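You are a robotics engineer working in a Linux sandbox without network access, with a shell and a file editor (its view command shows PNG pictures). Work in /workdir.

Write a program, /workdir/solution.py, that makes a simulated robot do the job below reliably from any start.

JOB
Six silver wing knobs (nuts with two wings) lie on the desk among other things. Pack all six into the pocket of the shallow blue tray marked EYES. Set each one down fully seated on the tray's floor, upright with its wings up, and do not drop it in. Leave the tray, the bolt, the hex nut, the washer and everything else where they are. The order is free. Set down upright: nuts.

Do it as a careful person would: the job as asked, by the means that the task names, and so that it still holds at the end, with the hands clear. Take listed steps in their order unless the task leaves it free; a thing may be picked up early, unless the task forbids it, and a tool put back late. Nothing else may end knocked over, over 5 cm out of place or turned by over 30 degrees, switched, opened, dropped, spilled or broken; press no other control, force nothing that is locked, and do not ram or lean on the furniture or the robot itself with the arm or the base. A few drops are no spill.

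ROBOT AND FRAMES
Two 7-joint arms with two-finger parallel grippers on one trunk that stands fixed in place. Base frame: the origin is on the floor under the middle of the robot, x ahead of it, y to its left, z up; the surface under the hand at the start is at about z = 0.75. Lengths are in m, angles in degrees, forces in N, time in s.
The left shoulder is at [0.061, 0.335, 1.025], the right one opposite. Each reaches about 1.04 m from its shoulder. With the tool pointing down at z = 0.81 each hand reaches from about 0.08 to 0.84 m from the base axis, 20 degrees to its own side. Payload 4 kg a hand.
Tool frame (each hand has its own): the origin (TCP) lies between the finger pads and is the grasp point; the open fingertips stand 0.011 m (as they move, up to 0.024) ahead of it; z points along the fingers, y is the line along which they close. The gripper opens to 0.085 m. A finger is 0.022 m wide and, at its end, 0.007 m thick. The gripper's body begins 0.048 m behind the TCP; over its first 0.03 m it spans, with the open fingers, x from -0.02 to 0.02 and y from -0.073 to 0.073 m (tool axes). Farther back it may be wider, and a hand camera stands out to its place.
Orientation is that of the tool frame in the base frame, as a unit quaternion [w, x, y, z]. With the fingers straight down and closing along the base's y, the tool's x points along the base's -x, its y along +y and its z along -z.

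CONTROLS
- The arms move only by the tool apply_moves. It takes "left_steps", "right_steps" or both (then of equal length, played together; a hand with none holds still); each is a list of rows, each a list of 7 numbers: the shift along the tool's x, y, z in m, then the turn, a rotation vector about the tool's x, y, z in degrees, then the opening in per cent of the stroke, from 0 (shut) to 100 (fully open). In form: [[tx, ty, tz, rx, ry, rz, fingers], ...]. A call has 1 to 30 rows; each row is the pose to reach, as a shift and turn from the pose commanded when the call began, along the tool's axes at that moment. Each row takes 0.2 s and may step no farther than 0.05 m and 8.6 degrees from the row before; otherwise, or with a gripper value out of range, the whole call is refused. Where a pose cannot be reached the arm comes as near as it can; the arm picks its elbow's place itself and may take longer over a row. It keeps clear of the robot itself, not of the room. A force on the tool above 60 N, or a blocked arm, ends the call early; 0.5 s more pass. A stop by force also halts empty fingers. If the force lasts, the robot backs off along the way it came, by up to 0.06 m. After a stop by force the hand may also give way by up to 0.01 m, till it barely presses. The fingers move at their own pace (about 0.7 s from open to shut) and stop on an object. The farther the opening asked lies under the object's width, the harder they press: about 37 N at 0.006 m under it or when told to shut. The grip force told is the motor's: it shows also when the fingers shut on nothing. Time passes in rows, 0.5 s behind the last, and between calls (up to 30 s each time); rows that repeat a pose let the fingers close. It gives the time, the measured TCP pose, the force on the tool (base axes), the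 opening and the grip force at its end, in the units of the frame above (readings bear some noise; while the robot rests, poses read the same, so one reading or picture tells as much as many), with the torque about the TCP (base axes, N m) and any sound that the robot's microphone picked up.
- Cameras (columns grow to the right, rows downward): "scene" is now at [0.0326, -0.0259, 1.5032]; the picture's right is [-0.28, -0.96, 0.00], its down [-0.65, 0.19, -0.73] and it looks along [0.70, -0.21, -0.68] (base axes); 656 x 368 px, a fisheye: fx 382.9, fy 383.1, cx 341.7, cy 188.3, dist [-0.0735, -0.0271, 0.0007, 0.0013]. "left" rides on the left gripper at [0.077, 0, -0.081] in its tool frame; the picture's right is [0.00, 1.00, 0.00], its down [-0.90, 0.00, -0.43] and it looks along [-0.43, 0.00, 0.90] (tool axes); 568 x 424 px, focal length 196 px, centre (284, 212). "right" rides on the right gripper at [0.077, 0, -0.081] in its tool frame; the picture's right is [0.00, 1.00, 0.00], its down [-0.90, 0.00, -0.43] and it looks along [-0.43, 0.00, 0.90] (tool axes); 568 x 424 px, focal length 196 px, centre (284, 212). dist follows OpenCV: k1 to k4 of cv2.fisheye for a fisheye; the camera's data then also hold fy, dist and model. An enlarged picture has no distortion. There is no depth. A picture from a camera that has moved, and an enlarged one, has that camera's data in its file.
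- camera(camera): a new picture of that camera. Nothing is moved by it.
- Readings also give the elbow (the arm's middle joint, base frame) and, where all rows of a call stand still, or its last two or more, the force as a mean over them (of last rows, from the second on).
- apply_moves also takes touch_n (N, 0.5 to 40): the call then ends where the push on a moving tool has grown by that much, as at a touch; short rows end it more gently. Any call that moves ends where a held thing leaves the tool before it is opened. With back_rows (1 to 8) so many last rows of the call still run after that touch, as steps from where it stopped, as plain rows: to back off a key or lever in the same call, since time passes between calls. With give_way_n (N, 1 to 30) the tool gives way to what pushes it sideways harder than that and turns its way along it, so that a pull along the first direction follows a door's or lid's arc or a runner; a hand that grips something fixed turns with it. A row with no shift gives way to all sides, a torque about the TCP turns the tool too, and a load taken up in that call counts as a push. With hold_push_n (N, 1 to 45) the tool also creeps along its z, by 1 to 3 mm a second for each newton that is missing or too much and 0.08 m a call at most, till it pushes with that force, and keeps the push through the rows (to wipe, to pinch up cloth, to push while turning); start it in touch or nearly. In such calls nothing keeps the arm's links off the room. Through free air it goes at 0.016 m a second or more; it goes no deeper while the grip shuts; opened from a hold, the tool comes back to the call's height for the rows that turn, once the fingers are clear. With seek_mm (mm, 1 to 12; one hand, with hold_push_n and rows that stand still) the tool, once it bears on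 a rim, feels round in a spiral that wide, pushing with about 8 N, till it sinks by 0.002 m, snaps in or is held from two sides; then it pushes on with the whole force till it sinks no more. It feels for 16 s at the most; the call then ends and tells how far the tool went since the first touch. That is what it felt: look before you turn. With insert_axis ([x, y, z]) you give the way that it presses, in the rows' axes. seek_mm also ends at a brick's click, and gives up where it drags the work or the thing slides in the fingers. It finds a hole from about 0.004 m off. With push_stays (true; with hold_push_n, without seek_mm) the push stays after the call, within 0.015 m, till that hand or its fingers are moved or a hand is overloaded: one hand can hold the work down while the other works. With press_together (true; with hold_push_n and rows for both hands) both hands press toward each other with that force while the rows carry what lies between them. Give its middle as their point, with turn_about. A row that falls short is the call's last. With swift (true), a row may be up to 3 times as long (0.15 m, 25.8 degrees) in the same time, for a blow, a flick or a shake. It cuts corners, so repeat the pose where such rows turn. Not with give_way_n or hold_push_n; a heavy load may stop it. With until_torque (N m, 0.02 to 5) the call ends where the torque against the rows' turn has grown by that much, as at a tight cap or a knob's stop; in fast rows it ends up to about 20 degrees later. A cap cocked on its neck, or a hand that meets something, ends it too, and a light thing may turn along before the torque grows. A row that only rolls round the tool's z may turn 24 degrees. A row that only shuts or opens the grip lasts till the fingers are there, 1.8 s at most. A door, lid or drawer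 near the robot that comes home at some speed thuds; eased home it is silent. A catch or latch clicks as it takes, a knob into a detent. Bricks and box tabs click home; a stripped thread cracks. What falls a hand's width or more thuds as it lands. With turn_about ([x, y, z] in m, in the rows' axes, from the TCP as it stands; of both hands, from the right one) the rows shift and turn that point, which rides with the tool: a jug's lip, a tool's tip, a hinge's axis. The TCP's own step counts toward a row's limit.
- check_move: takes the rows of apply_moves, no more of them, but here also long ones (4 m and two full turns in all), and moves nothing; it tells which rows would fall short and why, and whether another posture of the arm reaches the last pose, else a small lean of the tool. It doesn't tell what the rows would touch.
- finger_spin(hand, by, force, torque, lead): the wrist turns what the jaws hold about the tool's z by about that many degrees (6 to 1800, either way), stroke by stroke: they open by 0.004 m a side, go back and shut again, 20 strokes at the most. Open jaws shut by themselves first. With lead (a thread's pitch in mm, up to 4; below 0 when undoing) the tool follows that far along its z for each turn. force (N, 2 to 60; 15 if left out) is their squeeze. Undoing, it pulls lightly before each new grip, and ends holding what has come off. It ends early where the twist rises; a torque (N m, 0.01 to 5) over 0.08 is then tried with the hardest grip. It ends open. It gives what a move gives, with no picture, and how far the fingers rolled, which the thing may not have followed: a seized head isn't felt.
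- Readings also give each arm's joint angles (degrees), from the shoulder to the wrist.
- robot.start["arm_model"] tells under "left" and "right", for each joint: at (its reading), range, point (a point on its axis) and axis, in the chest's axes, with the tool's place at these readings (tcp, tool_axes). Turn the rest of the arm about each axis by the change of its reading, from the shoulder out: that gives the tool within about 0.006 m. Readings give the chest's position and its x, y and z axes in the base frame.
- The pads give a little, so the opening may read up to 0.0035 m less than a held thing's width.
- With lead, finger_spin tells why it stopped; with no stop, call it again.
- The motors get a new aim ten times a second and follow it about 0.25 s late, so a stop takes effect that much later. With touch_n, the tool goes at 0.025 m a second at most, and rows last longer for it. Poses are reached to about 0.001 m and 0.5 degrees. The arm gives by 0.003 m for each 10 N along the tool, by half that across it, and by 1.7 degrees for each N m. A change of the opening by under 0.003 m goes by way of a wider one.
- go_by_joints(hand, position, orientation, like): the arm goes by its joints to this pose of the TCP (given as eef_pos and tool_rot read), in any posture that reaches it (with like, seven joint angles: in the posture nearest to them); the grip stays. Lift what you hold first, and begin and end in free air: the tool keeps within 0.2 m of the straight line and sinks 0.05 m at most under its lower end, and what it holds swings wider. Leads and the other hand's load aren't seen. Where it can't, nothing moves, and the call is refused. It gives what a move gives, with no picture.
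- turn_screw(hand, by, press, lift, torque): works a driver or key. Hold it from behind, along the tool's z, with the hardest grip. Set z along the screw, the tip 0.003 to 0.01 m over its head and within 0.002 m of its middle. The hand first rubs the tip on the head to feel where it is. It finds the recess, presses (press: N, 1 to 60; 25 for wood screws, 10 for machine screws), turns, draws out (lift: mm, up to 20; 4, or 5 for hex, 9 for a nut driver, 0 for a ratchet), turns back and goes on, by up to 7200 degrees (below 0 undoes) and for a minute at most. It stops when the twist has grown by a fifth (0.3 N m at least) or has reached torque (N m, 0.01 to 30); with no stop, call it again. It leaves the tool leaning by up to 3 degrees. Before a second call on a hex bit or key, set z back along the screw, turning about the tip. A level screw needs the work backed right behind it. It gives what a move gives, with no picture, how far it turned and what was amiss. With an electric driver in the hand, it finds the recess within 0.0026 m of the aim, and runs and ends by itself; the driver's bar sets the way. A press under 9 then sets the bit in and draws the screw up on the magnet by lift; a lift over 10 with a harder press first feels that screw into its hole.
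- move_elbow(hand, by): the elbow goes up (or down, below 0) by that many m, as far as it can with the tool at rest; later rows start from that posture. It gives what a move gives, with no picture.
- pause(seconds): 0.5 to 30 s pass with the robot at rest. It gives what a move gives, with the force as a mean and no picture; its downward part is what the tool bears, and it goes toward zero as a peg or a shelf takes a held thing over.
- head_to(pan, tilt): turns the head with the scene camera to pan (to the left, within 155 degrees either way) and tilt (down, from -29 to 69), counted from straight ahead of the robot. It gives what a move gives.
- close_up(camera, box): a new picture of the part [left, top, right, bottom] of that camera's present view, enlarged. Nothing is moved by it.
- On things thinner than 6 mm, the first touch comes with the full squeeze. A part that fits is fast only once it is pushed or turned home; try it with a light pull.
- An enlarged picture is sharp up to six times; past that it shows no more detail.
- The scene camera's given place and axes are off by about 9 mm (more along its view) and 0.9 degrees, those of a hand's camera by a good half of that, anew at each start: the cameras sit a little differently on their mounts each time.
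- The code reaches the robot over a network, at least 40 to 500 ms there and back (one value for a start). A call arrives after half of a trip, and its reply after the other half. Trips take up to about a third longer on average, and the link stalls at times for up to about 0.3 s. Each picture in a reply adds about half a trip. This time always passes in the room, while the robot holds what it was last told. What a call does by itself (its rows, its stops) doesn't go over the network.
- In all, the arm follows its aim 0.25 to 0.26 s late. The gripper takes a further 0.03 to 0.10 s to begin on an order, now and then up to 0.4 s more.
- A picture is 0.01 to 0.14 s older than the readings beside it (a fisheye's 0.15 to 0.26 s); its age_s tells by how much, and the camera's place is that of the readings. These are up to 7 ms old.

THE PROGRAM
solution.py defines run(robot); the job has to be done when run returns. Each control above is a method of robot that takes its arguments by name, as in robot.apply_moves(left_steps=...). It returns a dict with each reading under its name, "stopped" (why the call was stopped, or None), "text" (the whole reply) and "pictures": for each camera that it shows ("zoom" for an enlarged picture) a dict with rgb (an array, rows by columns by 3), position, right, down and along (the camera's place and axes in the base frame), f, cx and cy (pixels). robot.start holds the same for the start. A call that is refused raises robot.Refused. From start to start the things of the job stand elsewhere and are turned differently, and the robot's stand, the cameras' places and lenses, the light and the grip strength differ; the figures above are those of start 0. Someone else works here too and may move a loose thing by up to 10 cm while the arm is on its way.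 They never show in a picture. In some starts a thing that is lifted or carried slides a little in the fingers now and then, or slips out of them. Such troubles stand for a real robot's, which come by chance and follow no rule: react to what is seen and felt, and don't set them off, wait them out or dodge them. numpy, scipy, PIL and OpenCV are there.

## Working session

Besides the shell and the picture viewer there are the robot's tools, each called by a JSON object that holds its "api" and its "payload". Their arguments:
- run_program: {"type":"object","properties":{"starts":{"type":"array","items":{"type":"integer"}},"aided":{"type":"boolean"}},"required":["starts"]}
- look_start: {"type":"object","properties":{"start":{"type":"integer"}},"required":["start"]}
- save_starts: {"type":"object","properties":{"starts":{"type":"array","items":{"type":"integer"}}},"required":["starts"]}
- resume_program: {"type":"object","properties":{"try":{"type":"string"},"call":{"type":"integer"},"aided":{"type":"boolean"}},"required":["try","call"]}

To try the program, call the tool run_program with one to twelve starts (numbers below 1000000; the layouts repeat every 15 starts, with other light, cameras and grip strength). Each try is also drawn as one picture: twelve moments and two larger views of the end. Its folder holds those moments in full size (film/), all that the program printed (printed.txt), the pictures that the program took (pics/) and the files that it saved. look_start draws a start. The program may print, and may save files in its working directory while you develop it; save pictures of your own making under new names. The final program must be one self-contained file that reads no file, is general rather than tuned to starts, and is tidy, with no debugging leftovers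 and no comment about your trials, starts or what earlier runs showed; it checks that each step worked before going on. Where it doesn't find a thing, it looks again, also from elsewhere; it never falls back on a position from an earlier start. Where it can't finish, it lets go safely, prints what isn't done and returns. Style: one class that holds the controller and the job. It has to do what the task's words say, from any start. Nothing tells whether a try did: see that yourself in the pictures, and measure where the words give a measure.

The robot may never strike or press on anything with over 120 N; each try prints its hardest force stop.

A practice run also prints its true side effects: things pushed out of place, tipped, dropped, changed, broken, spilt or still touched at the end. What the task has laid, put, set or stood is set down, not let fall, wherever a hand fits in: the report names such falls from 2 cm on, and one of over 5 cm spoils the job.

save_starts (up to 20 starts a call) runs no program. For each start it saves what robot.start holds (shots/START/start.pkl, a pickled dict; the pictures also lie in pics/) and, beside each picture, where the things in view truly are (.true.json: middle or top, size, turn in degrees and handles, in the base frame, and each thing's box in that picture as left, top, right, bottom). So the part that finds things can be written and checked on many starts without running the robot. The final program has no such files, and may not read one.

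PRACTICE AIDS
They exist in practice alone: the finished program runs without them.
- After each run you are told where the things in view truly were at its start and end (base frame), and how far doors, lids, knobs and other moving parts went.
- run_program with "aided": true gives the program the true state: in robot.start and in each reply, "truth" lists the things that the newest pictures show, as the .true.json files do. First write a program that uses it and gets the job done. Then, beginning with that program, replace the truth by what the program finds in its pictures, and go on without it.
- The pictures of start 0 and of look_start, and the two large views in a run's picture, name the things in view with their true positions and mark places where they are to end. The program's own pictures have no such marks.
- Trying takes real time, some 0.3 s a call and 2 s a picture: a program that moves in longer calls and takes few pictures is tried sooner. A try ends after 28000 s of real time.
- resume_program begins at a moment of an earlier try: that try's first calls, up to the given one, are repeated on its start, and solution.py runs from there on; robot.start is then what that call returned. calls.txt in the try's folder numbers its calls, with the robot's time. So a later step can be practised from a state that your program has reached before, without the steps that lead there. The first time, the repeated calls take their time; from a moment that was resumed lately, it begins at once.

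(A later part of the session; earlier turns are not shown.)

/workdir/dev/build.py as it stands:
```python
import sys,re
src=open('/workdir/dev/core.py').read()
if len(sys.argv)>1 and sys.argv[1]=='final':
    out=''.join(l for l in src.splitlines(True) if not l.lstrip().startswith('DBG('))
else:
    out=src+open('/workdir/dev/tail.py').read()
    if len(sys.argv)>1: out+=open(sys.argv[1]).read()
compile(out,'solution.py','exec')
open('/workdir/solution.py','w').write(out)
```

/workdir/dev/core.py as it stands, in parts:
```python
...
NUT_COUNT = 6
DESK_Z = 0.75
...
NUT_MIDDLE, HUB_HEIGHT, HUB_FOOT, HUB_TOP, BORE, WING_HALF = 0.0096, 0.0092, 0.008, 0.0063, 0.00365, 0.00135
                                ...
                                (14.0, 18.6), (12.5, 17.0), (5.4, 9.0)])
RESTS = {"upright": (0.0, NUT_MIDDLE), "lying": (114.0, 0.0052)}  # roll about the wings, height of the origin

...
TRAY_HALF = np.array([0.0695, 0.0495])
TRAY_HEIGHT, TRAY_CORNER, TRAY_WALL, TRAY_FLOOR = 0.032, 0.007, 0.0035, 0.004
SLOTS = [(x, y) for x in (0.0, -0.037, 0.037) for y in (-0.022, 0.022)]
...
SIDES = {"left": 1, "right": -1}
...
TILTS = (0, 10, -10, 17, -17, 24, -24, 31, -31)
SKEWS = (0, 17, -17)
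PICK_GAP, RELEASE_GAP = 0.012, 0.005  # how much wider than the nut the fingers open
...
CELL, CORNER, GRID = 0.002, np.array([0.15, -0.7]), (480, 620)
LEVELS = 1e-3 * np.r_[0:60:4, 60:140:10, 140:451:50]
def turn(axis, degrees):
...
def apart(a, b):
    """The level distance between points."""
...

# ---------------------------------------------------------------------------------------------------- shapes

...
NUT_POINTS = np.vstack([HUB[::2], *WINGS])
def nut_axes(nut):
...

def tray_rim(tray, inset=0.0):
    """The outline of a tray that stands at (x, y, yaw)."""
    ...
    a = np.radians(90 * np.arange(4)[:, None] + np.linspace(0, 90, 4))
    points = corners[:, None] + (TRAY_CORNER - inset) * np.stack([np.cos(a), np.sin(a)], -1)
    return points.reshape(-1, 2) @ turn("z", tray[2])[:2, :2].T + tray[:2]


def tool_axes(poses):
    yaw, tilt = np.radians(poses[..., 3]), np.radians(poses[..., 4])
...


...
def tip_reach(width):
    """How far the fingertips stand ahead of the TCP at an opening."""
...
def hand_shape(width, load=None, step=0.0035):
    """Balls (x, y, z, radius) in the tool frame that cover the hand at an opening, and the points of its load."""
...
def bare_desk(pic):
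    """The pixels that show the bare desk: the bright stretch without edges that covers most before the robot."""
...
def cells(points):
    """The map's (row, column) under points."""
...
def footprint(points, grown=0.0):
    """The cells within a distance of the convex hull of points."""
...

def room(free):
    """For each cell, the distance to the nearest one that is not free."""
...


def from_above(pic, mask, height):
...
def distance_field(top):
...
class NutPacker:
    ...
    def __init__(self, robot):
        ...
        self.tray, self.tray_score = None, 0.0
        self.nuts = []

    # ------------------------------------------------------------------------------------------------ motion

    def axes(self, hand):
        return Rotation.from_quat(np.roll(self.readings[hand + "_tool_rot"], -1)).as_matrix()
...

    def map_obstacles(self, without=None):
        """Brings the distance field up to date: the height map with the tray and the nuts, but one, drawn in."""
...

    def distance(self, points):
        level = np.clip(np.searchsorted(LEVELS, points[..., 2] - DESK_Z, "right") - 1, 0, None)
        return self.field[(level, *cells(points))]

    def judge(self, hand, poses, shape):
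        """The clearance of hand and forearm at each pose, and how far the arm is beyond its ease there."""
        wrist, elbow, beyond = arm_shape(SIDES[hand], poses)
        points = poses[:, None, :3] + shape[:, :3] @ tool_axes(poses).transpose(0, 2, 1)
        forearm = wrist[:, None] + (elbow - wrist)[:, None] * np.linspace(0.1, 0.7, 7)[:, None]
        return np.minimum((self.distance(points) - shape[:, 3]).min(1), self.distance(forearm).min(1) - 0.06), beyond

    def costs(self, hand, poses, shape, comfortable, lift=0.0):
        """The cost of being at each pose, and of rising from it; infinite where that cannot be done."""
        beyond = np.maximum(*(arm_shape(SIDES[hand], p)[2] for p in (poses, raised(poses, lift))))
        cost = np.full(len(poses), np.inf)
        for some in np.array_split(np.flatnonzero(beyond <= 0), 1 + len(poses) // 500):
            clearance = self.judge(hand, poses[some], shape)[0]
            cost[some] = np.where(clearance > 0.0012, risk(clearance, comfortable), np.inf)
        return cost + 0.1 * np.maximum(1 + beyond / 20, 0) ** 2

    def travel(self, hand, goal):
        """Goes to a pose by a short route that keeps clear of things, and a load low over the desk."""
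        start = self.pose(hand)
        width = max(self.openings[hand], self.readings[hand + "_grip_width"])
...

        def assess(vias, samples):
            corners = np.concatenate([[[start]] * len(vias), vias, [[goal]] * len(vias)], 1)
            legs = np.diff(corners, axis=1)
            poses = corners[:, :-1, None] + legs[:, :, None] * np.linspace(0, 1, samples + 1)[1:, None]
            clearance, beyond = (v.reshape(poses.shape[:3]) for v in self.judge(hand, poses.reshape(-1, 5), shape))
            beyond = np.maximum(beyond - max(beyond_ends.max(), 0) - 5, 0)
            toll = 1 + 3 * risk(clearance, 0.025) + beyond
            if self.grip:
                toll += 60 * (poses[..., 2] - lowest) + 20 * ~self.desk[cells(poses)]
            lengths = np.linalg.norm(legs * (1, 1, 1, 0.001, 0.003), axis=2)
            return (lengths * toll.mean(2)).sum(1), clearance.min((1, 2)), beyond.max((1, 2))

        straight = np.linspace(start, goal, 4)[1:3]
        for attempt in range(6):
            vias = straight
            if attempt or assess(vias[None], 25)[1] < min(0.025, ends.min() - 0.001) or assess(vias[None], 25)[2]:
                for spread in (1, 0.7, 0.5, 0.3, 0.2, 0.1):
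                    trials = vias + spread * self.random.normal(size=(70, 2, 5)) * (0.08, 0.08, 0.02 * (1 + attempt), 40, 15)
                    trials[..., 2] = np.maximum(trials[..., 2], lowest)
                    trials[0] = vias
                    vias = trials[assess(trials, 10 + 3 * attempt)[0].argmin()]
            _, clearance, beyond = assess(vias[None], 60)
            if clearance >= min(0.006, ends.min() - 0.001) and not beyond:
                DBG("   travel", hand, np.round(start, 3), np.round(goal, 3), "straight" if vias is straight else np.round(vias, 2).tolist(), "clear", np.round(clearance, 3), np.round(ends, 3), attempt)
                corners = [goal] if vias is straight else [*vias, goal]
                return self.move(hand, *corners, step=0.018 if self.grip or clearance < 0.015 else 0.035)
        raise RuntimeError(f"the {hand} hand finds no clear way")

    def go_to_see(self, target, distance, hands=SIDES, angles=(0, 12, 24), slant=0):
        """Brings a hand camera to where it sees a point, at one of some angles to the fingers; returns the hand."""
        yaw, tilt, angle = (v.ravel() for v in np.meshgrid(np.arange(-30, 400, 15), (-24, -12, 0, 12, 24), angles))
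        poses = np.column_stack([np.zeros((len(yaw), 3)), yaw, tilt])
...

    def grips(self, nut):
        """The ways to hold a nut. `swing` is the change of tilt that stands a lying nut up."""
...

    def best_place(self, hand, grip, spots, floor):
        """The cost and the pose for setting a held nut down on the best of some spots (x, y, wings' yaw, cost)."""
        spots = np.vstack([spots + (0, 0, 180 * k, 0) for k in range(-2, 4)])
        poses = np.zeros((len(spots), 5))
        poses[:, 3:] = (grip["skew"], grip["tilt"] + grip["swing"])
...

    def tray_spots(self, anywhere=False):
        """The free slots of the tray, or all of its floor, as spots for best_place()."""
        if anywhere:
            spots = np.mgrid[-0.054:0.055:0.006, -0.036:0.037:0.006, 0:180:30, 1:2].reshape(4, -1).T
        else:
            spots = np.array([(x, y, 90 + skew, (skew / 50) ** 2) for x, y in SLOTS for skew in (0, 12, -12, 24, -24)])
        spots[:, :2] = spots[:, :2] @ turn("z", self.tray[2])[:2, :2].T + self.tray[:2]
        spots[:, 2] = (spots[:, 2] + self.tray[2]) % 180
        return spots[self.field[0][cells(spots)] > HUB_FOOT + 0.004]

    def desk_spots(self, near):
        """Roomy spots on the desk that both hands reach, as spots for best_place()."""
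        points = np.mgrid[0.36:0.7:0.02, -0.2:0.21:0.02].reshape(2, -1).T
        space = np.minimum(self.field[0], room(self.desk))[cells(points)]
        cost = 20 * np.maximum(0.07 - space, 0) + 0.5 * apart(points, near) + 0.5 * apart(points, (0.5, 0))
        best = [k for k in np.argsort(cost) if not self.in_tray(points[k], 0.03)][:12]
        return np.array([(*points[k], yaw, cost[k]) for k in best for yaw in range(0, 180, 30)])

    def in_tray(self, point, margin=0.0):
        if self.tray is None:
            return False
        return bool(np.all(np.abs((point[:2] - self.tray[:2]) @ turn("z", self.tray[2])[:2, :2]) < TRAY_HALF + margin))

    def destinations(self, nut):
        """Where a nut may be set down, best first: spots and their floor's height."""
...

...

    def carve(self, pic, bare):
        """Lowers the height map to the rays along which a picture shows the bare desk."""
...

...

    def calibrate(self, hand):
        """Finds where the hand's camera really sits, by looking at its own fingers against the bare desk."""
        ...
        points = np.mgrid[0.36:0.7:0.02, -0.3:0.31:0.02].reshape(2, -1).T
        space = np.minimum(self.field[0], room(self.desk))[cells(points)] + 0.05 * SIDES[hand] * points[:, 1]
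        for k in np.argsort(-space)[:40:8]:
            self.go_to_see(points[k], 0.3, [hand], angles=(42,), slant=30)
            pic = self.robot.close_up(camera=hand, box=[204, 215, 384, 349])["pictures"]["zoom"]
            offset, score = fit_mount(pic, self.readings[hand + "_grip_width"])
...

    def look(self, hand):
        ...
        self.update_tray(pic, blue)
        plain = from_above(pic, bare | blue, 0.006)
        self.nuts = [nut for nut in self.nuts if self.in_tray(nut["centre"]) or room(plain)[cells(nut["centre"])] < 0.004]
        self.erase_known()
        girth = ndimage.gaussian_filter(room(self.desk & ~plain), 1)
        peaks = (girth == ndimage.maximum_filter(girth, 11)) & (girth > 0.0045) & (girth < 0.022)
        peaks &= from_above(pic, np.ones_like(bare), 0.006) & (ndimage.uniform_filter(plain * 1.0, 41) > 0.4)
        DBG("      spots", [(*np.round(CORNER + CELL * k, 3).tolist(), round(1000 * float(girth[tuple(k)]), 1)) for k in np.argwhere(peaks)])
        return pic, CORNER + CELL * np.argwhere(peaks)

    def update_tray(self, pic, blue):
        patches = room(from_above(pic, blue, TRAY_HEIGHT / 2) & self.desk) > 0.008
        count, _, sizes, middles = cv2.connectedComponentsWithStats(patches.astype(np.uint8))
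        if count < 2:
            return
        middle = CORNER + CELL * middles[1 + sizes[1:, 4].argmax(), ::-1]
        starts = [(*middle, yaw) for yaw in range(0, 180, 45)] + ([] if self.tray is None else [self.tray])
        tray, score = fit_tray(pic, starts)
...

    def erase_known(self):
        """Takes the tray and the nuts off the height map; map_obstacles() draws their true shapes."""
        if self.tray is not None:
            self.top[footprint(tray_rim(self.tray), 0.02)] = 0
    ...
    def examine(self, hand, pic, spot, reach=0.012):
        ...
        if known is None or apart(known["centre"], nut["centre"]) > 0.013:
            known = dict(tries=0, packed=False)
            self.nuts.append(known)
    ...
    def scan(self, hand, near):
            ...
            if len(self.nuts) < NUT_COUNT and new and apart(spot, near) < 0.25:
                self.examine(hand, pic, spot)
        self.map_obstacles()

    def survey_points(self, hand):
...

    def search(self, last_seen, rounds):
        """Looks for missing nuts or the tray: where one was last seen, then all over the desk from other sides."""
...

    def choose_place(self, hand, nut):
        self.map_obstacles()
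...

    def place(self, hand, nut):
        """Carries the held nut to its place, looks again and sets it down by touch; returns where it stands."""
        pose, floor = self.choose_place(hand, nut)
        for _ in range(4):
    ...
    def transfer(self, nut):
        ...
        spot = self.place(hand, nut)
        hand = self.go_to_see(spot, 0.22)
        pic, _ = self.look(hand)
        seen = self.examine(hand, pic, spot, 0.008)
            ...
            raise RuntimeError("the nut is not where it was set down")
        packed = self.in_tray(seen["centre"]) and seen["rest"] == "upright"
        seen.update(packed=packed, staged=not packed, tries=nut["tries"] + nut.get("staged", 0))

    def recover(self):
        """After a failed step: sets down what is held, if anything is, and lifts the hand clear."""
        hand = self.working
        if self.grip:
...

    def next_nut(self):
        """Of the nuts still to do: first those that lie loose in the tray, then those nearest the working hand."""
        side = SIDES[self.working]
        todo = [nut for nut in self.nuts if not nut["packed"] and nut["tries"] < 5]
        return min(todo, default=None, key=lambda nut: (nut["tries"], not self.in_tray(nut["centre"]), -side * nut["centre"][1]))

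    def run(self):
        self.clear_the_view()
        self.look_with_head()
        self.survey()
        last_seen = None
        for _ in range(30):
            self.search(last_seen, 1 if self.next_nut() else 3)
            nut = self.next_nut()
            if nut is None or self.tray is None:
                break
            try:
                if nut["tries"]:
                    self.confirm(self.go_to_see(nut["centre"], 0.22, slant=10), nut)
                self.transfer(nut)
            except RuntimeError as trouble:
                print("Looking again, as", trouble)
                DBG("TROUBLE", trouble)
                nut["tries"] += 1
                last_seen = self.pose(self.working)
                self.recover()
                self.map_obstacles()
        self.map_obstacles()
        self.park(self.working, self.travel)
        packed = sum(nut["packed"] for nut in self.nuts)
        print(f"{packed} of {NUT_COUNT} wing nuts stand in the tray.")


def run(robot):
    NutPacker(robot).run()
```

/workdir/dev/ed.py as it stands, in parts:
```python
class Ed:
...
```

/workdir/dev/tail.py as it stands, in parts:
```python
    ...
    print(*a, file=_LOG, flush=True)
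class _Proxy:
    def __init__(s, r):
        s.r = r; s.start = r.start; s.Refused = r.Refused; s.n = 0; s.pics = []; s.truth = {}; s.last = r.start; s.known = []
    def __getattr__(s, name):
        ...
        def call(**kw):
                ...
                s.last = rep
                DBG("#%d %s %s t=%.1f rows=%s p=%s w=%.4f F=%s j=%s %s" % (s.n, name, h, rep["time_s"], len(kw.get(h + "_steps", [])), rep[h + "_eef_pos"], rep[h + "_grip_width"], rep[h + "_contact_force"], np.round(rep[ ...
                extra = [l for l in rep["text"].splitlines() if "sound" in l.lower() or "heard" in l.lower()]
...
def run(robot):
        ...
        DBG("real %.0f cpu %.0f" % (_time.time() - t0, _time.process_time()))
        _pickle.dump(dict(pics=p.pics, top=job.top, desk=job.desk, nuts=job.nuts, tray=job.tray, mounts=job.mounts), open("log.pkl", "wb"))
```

View /workdir/dev/m.png

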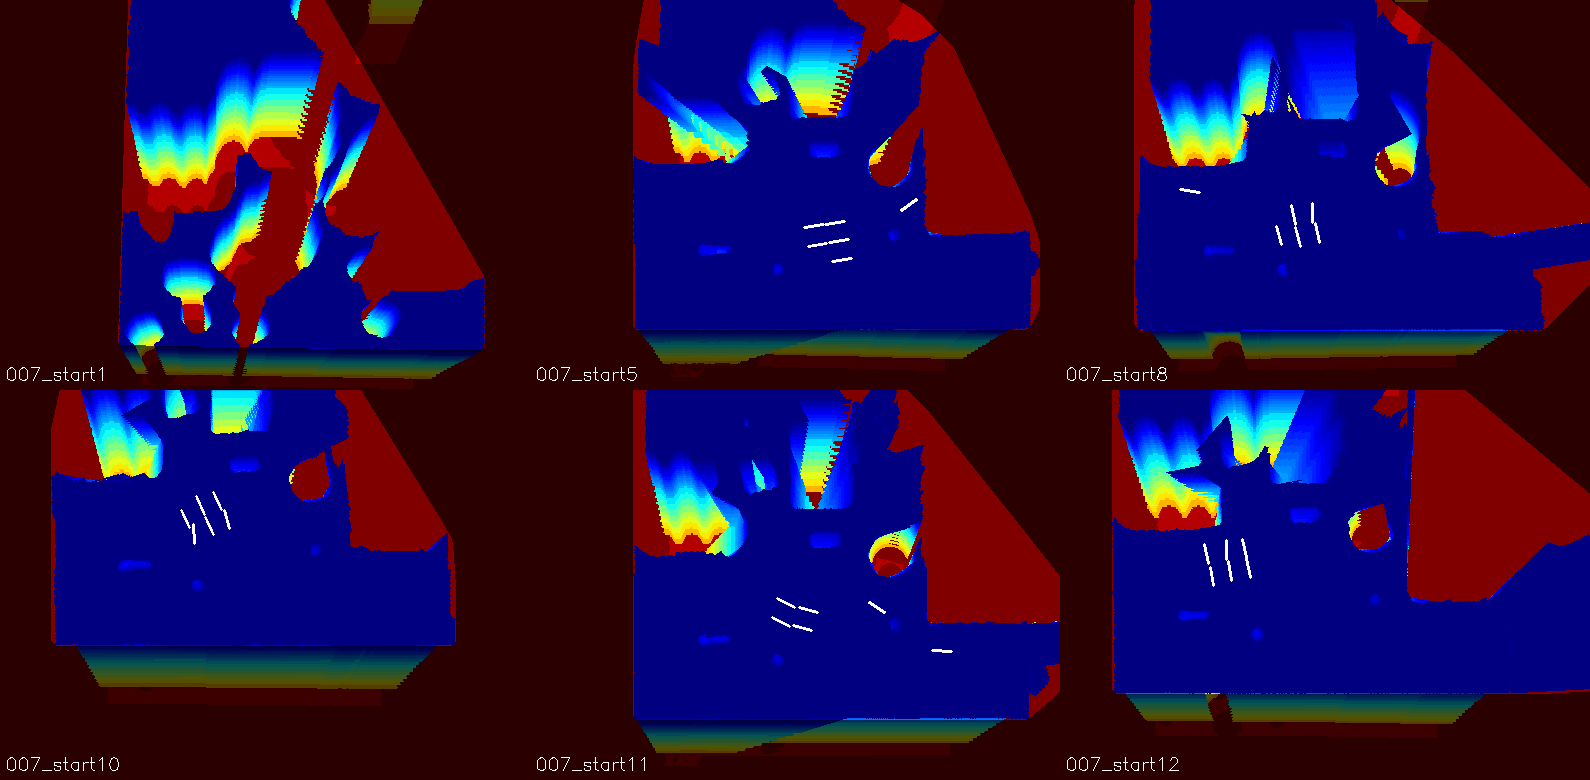

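```bash
cd /workdir; grep -h 'stopped' runs/007_start*/dbg.txt | grep -v 'changed by as much' | cut -c1-250 | head; grep -h SOUND runs/00[67]*/dbg.txt | head -3; python - <<'E'
import sys; sys.path.insert(0,'dev')
from ed import Ed
e=Ed()
e.rep('''def tool_axes(poses):''','''def distance_to_nut(nut, points):
    x, y, z = ((points - nut["centre"]) @ nut_axes(nut)).T
    hub = np.hypot(np.maximum(np.hypot(x, y) - HUB_FOOT, 0), np.maximum(z + NUT_MIDDLE - HUB_HEIGHT, 0))
    wings = np.maximum(np.abs([x, y, z]) - [[WING_SPAN / 2], [WING_HALF], [NUT_MIDDLE]], 0)
    return np.minimum(hub, np.linalg.norm(wings, axis=0))


def distance_to_walls(tray, points):
    x, y = (np.abs((points[:, :2] - tray[:2]) @ turn("z", tray[2])[:2, :2]) - TRAY_HALF + TRAY_CORNER).T
    outside = np.hypot(np.maximum(x, 0), np.maximum(y, 0)) + np.minimum(np.maximum(x, y), 0) - TRAY_CORNER
    level = np.maximum(np.abs(outside + TRAY_WALL / 2) - TRAY_WALL / 2, 0)
    return np.hypot(level, np.maximum(points[:, 2] - DESK_Z - TRAY_HEIGHT, 0))


def tool_axes(poses):''')
e.rep('''RESTS = {''','''WING_SPAN, WING_TIP = 0.0382, 0.0157  # across the wings' tips, and their height
RESTS = {''')
e.rep('def tray_rim(tray, inset=0.0):','def tray_rim(tray):')
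e.rep('(TRAY_CORNER - inset) *','TRAY_CORNER *')
e.between('    def map_obstacles','    def judge','''    def distance(self, points):
        """How far points are from the height map, the tray's walls and the nuts other than the one in work."""
        if self.field is None:
            gap, nearest = ndimage.distance_transform_edt(~self.desk, CELL, return_indices=True)
            self.field = distance_field(np.where(gap < 0.05, self.top[tuple(nearest)], 0))
        level = np.clip(np.searchsorted(LEVELS, points[..., 2] - DESK_Z, "right") - 1, 0, None)
        distance = self.field[(level, *cells(points))]
        low = points[..., 2] < DESK_Z + 0.07
        some, nearest = points[low], distance[low]
        if self.tray is not None:
            nearest = np.minimum(nearest, distance_to_walls(self.tray, some))
        for nut in self.nuts:
            if nut is not self.target:
                near = np.abs(some - nut["centre"]).max(1) < 0.06
                nearest[near] = np.minimum(nearest[near], distance_to_nut(nut, some[near]))
        distance[low] = nearest
        return distance

    def space_at(self, points):
        """How much free desk or tray floor there is round points (x, y)."""
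        return np.minimum(self.distance(np.insert(points[:, :2], 2, DESK_Z + 0.006, 1)), room(self.desk)[cells(points)] + 0.02)

''')
e.rep('''        self.nuts = []

''','''        self.nuts = []
        self.target = None  # the nut in work
        self.troubles = []  # where nuts stood with which something went wrong

''')
e.between('        def assess(vias','    def go_to_see','''        def assess(vias, samples):
            """For routes by way of two poses each: their cost, and how much clearance and reach they lack."""
            corners = np.concatenate([[[start]] * len(vias), vias, [[goal]] * len(vias)], 1)
            legs = np.diff(corners, axis=1)
            poses = corners[:, :-1, None] + legs[:, :, None] * np.linspace(0, 1, samples + 1)[1:, None]
            clearance, beyond = (v.reshape(poses.shape[:3]) for v in self.judge(hand, poses.reshape(-1, 5), shape))
            beyond = np.maximum(beyond - max(beyond_ends.max(), 0) - 5, 0)
            at_ends = [c - 0.0015 + 0.3 * np.maximum(apart(poses, end) - 0.03, 0) for c, end in zip(ends, (start, goal))]
            lack = np.maximum(np.minimum(np.minimum(*at_ends), 0.007) - clearance, 0) * 1000 + beyond
            toll = 1 + 3 * risk(clearance, 0.025) + 2 * lack
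            if self.grip:
                toll += 60 * (poses[..., 2] - lowest) + 10 * ~self.desk[cells(poses)]
            lengths = np.linalg.norm(legs * (1, 1, 1, 0.001, 0.003), axis=2)
            return (lengths * toll.mean(2)).sum(1), clearance.min((1, 2)), lack.max((1, 2))

        straight = np.linspace(start, goal, 4)[1:3]
        for attempt in range(7):
            vias = straight
            for spread in (1, 0.7, 0.5, 0.3, 0.2, 0.1) if attempt else ():
                trials = vias + spread * self.random.normal(size=(60, 2, 5)) * (0.08, 0.08, 0.02 * attempt, 40, 15)
                trials[..., 2] = np.maximum(trials[..., 2], lowest)
                trials[0] = vias
                vias = trials[assess(trials, 8 + 3 * attempt)[0].argmin()]
            _, clearance, lack = assess(vias[None], 60)
            if not lack and (attempt or clearance > min(0.025, ends.min() - 0.002)):
                DBG("   travel", hand, np.round(start, 3), np.round(goal, 3), "straight" if vias is straight else np.round(vias, 2).tolist(), "clear", np.round(clearance, 3), np.round(ends, 3), attempt)
                corners = [*vias, goal] if attempt else [goal]
                return self.move(hand, *corners, step=0.018 if self.grip or clearance < 0.015 else 0.035)
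        raise RuntimeError(f"the {hand} hand finds no clear way")

''')
e.between('    def grips(self','    def best_place','''    @staticmethod
    def grips(nut):
        """The ways to hold a nut: by the hub or by the wings' tips. `swing` is the change of tilt that stands it up."""
        tips = nut["centre"] + nut_axes(nut) @ (0, 0, WING_TIP - NUT_MIDDLE)
        if nut["rest"] == "upright":
            ways = [(skew, tilt, 0, 2 * HUB_FOOT) for skew in SKEWS for tilt in TILTS]
            ways += [(90, tilt, 0, WING_SPAN) for tilt in TILTS]
        else:
            ways = [(-90, 52, -90, WING_SPAN), (90, -40, 90, WING_SPAN)]
        for skew, tilt, swing, width in ways:
            turns = np.arange(-720, 721, 180 if nut["rest"] == "upright" else 360)
            poses = np.array([(0, 0, 0, nut["yaw"] + skew + extra, tilt) for extra in turns])
            axes = tool_axes(poses)
            low_corner = np.array([-0.011 * np.sign(tilt), 0, tip_reach(width)])
            if width == WING_SPAN and nut["rest"] == "upright":
                poses[:, :3] = tips - axes @ (0, 0, tip_reach(width) - 0.008)
            else:
                contact = low_corner * (min(abs(tilt) / 44, 1), 1, 1)
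                poses[:, :3] = (tips if width == WING_SPAN else nut["centre"]) - axes @ contact
                poses[:, 2] = nut["floor"] + (0.001 if nut["rest"] == "upright" else 0) - (axes[0] @ low_corner)[2]
            centre = (nut["centre"] - poses[0, :3]) @ axes[0]
            yield dict(poses=poses, skew=skew, tilt=tilt, swing=swing, width=width, centre=centre,
                       load=NUT_POINTS @ nut_axes(nut).T @ axes[0] + centre)

''')
e.between('    def tray_spots','    def in_tray','''    def tray_spots(self, anywhere=False):
        """The free slots of the tray, or all of its free floor, as spots for best_place()."""
        spin = turn("z", self.tray[2])[:2, :2].T
        slots = np.array(SLOTS) @ spin + self.tray[:2]
        slots = slots[self.space_at(slots) > HUB_FOOT + 0.004]
        if not anywhere:
            return np.array([(*slot, self.tray[2] + 90 + skew, (skew / 50) ** 2) for slot in slots
                             for skew in (0, 12, -12, 24, -24)]).reshape(-1, 4)
        points = np.mgrid[-0.052:0.053:0.004, -0.032:0.033:0.004].reshape(2, -1).T @ spin + self.tray[:2]
        points = points[self.space_at(points) > HUB_FOOT + 0.005]
        off_slot = np.min([apart(points, slot) for slot in slots] + [np.full(len(points), 0.03)], 0)
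        return np.array([(*points[k], self.tray[2] + yaw, 20 * off_slot[k]) for k in np.argsort(off_slot)[:60]
                         for yaw in range(0, 180, 22)]).reshape(-1, 4)

    def desk_spots(self, near):
        """Roomy spots on the desk that both hands reach, as spots for best_place()."""
        points = np.mgrid[0.38:0.7:0.03, -0.21:0.22:0.03].reshape(2, -1).T
        cost = 20 * np.maximum(0.07 - self.space_at(points), 0) + 0.3 * apart(points, near) + apart(points, (0.5, 0)) ** 2
        best = [k for k in np.argsort(cost) if not self.in_tray(points[k], 0.03)][:12]
        return np.array([(*points[k], yaw, cost[k]) for k in best for yaw in range(0, 180, 30)])

''')
e.rep('''        spots = np.vstack([spots + (0, 0, 180 * k, 0) for k in range(-2, 4)])
''','''        spots = np.vstack([spots - np.outer(spots[:, 2] // 180 - k, (0, 0, 180, 0)) for k in range(-1, 3)])
''')
e.between('    def destinations','    # ------','''    def tries(self, nut):
        return sum(apart(nut["centre"], point) < 0.025 for point in self.troubles)

    def best_transfer(self, nut, picks):
        """Of some picks (cost, hand, grip), the one with the best place for the nut: its hand, grip, pose and floor.

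        A slot of the tray comes first, then a handier spot on the desk, and last any other room in the tray.
        """
        destinations = [(4.0 if nut["staged"] else 1.2, self.desk_spots(nut["centre"]), DESK_Z)]
        if nut["rest"] == "upright":
            destinations += [(toll, self.tray_spots(toll > 0), DESK_Z + TRAY_FLOOR) for toll in (0, 2.2)]
        lowest, best = 8.0, None
        for toll, spots, floor in sorted(destinations, key=lambda d: d[0]):
            for cost, hand, grip in sorted(picks, key=lambda pick: pick[0]):
                if len(spots) and toll + cost < lowest:
                    more, pose = self.best_place(hand, grip, spots, floor)
                    if toll + cost + more < lowest:
                        lowest, best = toll + cost + more, (hand, grip, pose, floor)
                        DBG_best = "toll %.1f pick %.2f place %.2f" % (toll, cost, more)
        if best is None:
            raise RuntimeError("no grip and place suit a nut")
        DBG("  plan", np.round(nut["centre"], 4), round(nut["yaw"]), nut["rest"], best[0], np.round(best[1]["pose"], 3), "skew", best[1]["skew"], "->", np.round(best[2], 3), DBG_best)
        return best

    def plan(self, nut):
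        """The hand and the grip with which to take a nut."""
        DBG_STATE(self, nut)
        self.target, picks = nut, []
        for grip in self.grips(nut):
            shape = hand_shape(grip["width"] + PICK_GAP)
            for hand in SIDES:
                cost = self.costs(hand, grip["poses"], shape, 0.012, 0.06)
                change = np.abs(grip["poses"][:, 3:] - self.pose(hand)[3:])
                cost += 0.0003 * change[:, 0] + 0.1 * (change.max(1) > 20) + 0.15 * (hand != self.working)
                cost += 0.3 * (grip["tilt"] / 30) ** 2 + 0.15 * (grip["skew"] != 0) + 0.05 * (grip["tilt"] < 0)
                cost += 0.3 * self.tries(nut) * self.random.random(len(cost))
                picks.append((cost.min(), hand, dict(grip, pose=grip["poses"][cost.argmin()])))
        return self.best_transfer(nut, picks)[:2]

''')
e.between('    def carve(self','    def calibrate','''    def carve(self, pic, bare, lowest=0.0):
        """Lowers the height map to the rays along which a picture shows the bare desk."""
        for level in LEVELS[LEVELS >= lowest]:
            seen = from_above(pic, bare, level)
            self.top[seen] = np.minimum(self.top[seen], level)
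        self.field = None

    def look_with_head(self):
        """Finds the desk and a first height map, with a margin for the doubt about the head camera's place."""
        self.readings = self.robot.head_to(pan=0, tilt=52)
        rows, columns = self.robot.start["pictures"]["scene"]["rgb"].shape[:2]
        pic = self.robot.close_up(camera="scene", box=[columns // 7, 0, 6 * columns // 7, rows])["pictures"]["zoom"]
        doubt = cv2.getStructuringElement(cv2.MORPH_ELLIPSE, (1 + 2 * round(0.022 * pic["f"]),) * 2)
        bare = bare_desk(pic)
        self.carve(pic, cv2.erode(bare, doubt))
        self.carve(pic, bare & cv2.erode(cv2.morphologyEx(bare, cv2.MORPH_CLOSE, doubt, iterations=2), doubt), 0.04)
        labels = ndimage.label(from_above(pic, bare, 0))[0]
        self.desk = room(hull_of((labels == labels[cells((0.55, 0))].max() if False else labels == np.bincount(labels[labels > 0]).argmax()) & (self.top == 0))) > 0.004

''')
e.rep('''(labels == labels[cells((0.55, 0))].max() if False else labels == np.bincount(labels[labels > 0]).argmax())''','(labels == np.bincount(labels[labels > 0]).argmax())')
e.rep('''def room(free):''','''def hull_of(mask):
    """The cells within the convex hull of a mask's cells."""
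    return footprint(CORNER + CELL * np.argwhere(mask)) if mask.any() else mask


def room(free):''')
e.rep('''        space = np.minimum(self.field[0], room(self.desk))[cells(points)] + 0.05 * SIDES[hand] * points[:, 1]
        for k in np.argsort(-space)[:40:8]:
            self.go_to_see(points[k], 0.3, [hand], angles=(42,), slant=30)
''','''        space = room(self.desk & (self.top < 0.05))[cells(points)] + 0.05 * SIDES[hand] * points[:, 1]
        for k in np.argsort(-space)[:80:10]:
            try:
                self.go_to_see(points[k], 0.26, [hand], angles=(42,), slant=20)
            except RuntimeError:
                continue
''')
e.between('        plain = from_above','    def update_tray','''        plain = from_above(pic, bare | blue, 0.006)
        things = hull_of(plain) & ~plain & from_above(pic, np.ones_like(bare), 0.006)
        girth = ndimage.gaussian_filter(room(things), 1)
        peaks = (girth == ndimage.maximum_filter(girth, 11)) & (girth > 0.0045) & (girth < 0.022)
        peaks &= (ndimage.uniform_filter(plain * 1.0, 41) > 0.4) & (room(~self.desk) < 0.06)
        labels = ndimage.label(things)[0]
        for label in np.unique(labels[peaks & (self.top == 0)]):
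            if 0 < (labels == label).sum() * CELL ** 2 < 0.002:
                self.top[labels == label] = np.maximum(self.top[labels == label], 0.012)
        open_desk = room(from_above(pic, bare, 0.006))
        self.nuts = [nut for nut in self.nuts if open_desk[cells(nut["centre"])] < 0.004]
        self.erase_known()
        DBG("      spots", [(*np.round(CORNER + CELL * k, 3).tolist(), round(1000 * float(girth[tuple(k)]), 1)) for k in np.argwhere(peaks)])
        return pic, CORNER + CELL * np.argwhere(peaks)

''')
e.rep('''        """Takes the tray and the nuts off the height map; map_obstacles() draws their true shapes."""
''','''        """Takes the tray and the nuts off the height map, as distance() knows their true shapes."""
        self.field = None
''')
e.rep('known = dict(tries=0, packed=False)','known = dict(packed=False, staged=False)')
e.rep('''                self.examine(hand, pic, spot)
        self.map_obstacles()
''','''                self.examine(hand, pic, spot)
''')
e.rep('''    def search(self, last_seen, rounds):''','''    def search(self, last_seen, rounds):''')
e.between('    def choose_place','    def place','')
e.rep('pose, floor = self.choose_place(hand, nut)','pose, floor = self.best_transfer(nut, [(0, hand, self.grip)])[2:]',2)
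e.rep('''        hand = self.go_to_see(spot, 0.22)
''','''        self.nuts.append(dict(nut, centre=spot, yaw=self.pose(hand)[3] - skew, rest="upright"))
        hand = self.go_to_see(spot, 0.22)
''') if False else None
e.between('        packed = self.in_tray(seen','    def recover','''        packed = self.in_tray(seen["centre"]) and seen["rest"] == "upright"
        seen.update(packed=packed, staged=not packed and seen["rest"] == "upright")
        if nut["staged"] and not packed:
            self.troubles += [seen["centre"]] * (self.tries(nut) + 1)

''')
e.between('    def next_nut','def run(robot)','''    def next_nut(self):
        """Of the nuts still to do: first those that lie loose in the tray, then those nearest the working hand."""
        todo = [nut for nut in self.nuts if not nut["packed"] and self.tries(nut) < 5]
        side = SIDES[self.working]
        return min(todo, default=None,
                   key=lambda nut: (self.tries(nut) // 2, not self.in_tray(nut["centre"]), -side * nut["centre"][1]))

    def run(self):
        self.clear_the_view()
        self.look_with_head()
        self.survey()
        last_seen = None
        for _ in range(30):
            self.search(last_seen, 1 if self.next_nut() else 3)
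            nut = self.next_nut()
            if nut is None or self.tray is None:
                break
            try:
                self.transfer(nut)
            except RuntimeError as trouble:
                print("Looking again, as", trouble)
                DBG("TROUBLE", trouble)
                self.troubles.append(nut["centre"].copy())
                last_seen = self.pose(self.working) if self.grip else nut["centre"]
                self.recover()
                self.forget(nut)
            self.target = None
        self.park(self.working, self.travel)
        packed = sum(nut["packed"] for nut in self.nuts)
        print(f"{packed} of {NUT_COUNT} wing nuts stand in the tray.")


''')
e.save()
t=open('dev/tail.py').read()
t=t.replace('class _Proxy:','''_STATES = []
def DBG_STATE(job, nut):
    import copy, zlib
    _STATES.append(zlib.compress(_pickle.dumps(({k: v for k, v in vars(job).items() if k not in ("robot", "field", "readings")}, {k: v for k, v in job.readings.items() if k not in ("pictures", "truth")}, nut, job.robot.n))))
class _Proxy:''').replace('dict(pics=p.pics,','dict(states=_STATES, pics=p.pics,')
t=t.replace('''rep["stopped"] or ""))''','''("e=%s " % np.round(rep[h + "_elbow"], 2)) + (rep["stopped"] or "")))
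                s.poses.append((s.n, h, rep[h + "_eef_pos"], rep[h + "_tool_rot"], rep[h + "_elbow"], rep[h + "_grip_width"], rep[h + "_joint angles"]))''').replace('s.known = []','s.known = []; s.poses = []').replace('dict(states=','dict(poses=p.poses, states=')
open('dev/tail.py','w').write(t)
b=open('dev/build.py').read().replace("startswith('DBG(')","startswith('DBG')")
open('dev/build.py','w').write(b)
E
grep -n "map_obstacles\|\"tries\"\]" dev/core.py
cat > dev/off.py <<'E'
import sys,pickle,zlib,time,types
sys.path.insert(0,'/workdir/dev')
import numpy as np, builtins
np.set_printoptions(suppress=True,linewidth=200)
builtins.DBG=lambda *a: print(*a)
builtins.DBG_STATE=lambda *a: None
import core
from core import *
from pics import load
def job_from(L,k=None):
    st=pickle.load(open('/workdir/shots/0/start.pkl','rb'))
    job=NutPacker(types.SimpleNamespace(start=st))
    if k is None:
        job.top,job.desk,job.tray,job.nuts=L['top'],L['desk'],L['tray'],L['nuts']; job.working='right'
        for n in job.nuts: n.setdefault('staged',False)
        return job
    v,r,nut,n=pickle.loads(zlib.decompress(L['states'][k])); vars(job).update(v); job.readings=r
    return job,nut,n
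E
cat > dev/t10.py <<'E'
from off import *
for s in (5,8,11):
    job=job_from(load(f'007_start{s}'))
    job.desk=room(job.desk)>0.02
    for n in job.nuts:
        if not n['packed']:
            t=time.time()
            try: job.plan(n)
            except RuntimeError as e: print(s,n['centre'],e)
            print('%.1f s'%(time.time()-t))
E
cd dev; python t10.py
```

```text
5 [ 0.62022697 -0.33893439  0.7596    ] no grip and place suit a nut
0.8 s
  plan [0.648  0.1598 0.7596] 78 upright right [  0.642   0.161   0.779 348.155 -24.   ] skew 90 -> [  0.614   0.12    0.779 360.    -24.   ] toll 1.2 pick 0.50 place 0.35
1.0 s
11 [ 0.59510816 -0.27405064  0.7596    ] no grip and place suit a nut
0.8 s
11 [ 0.50742299 -0.40476671  0.7596    ] no grip and place suit a nut
0.3 s
```

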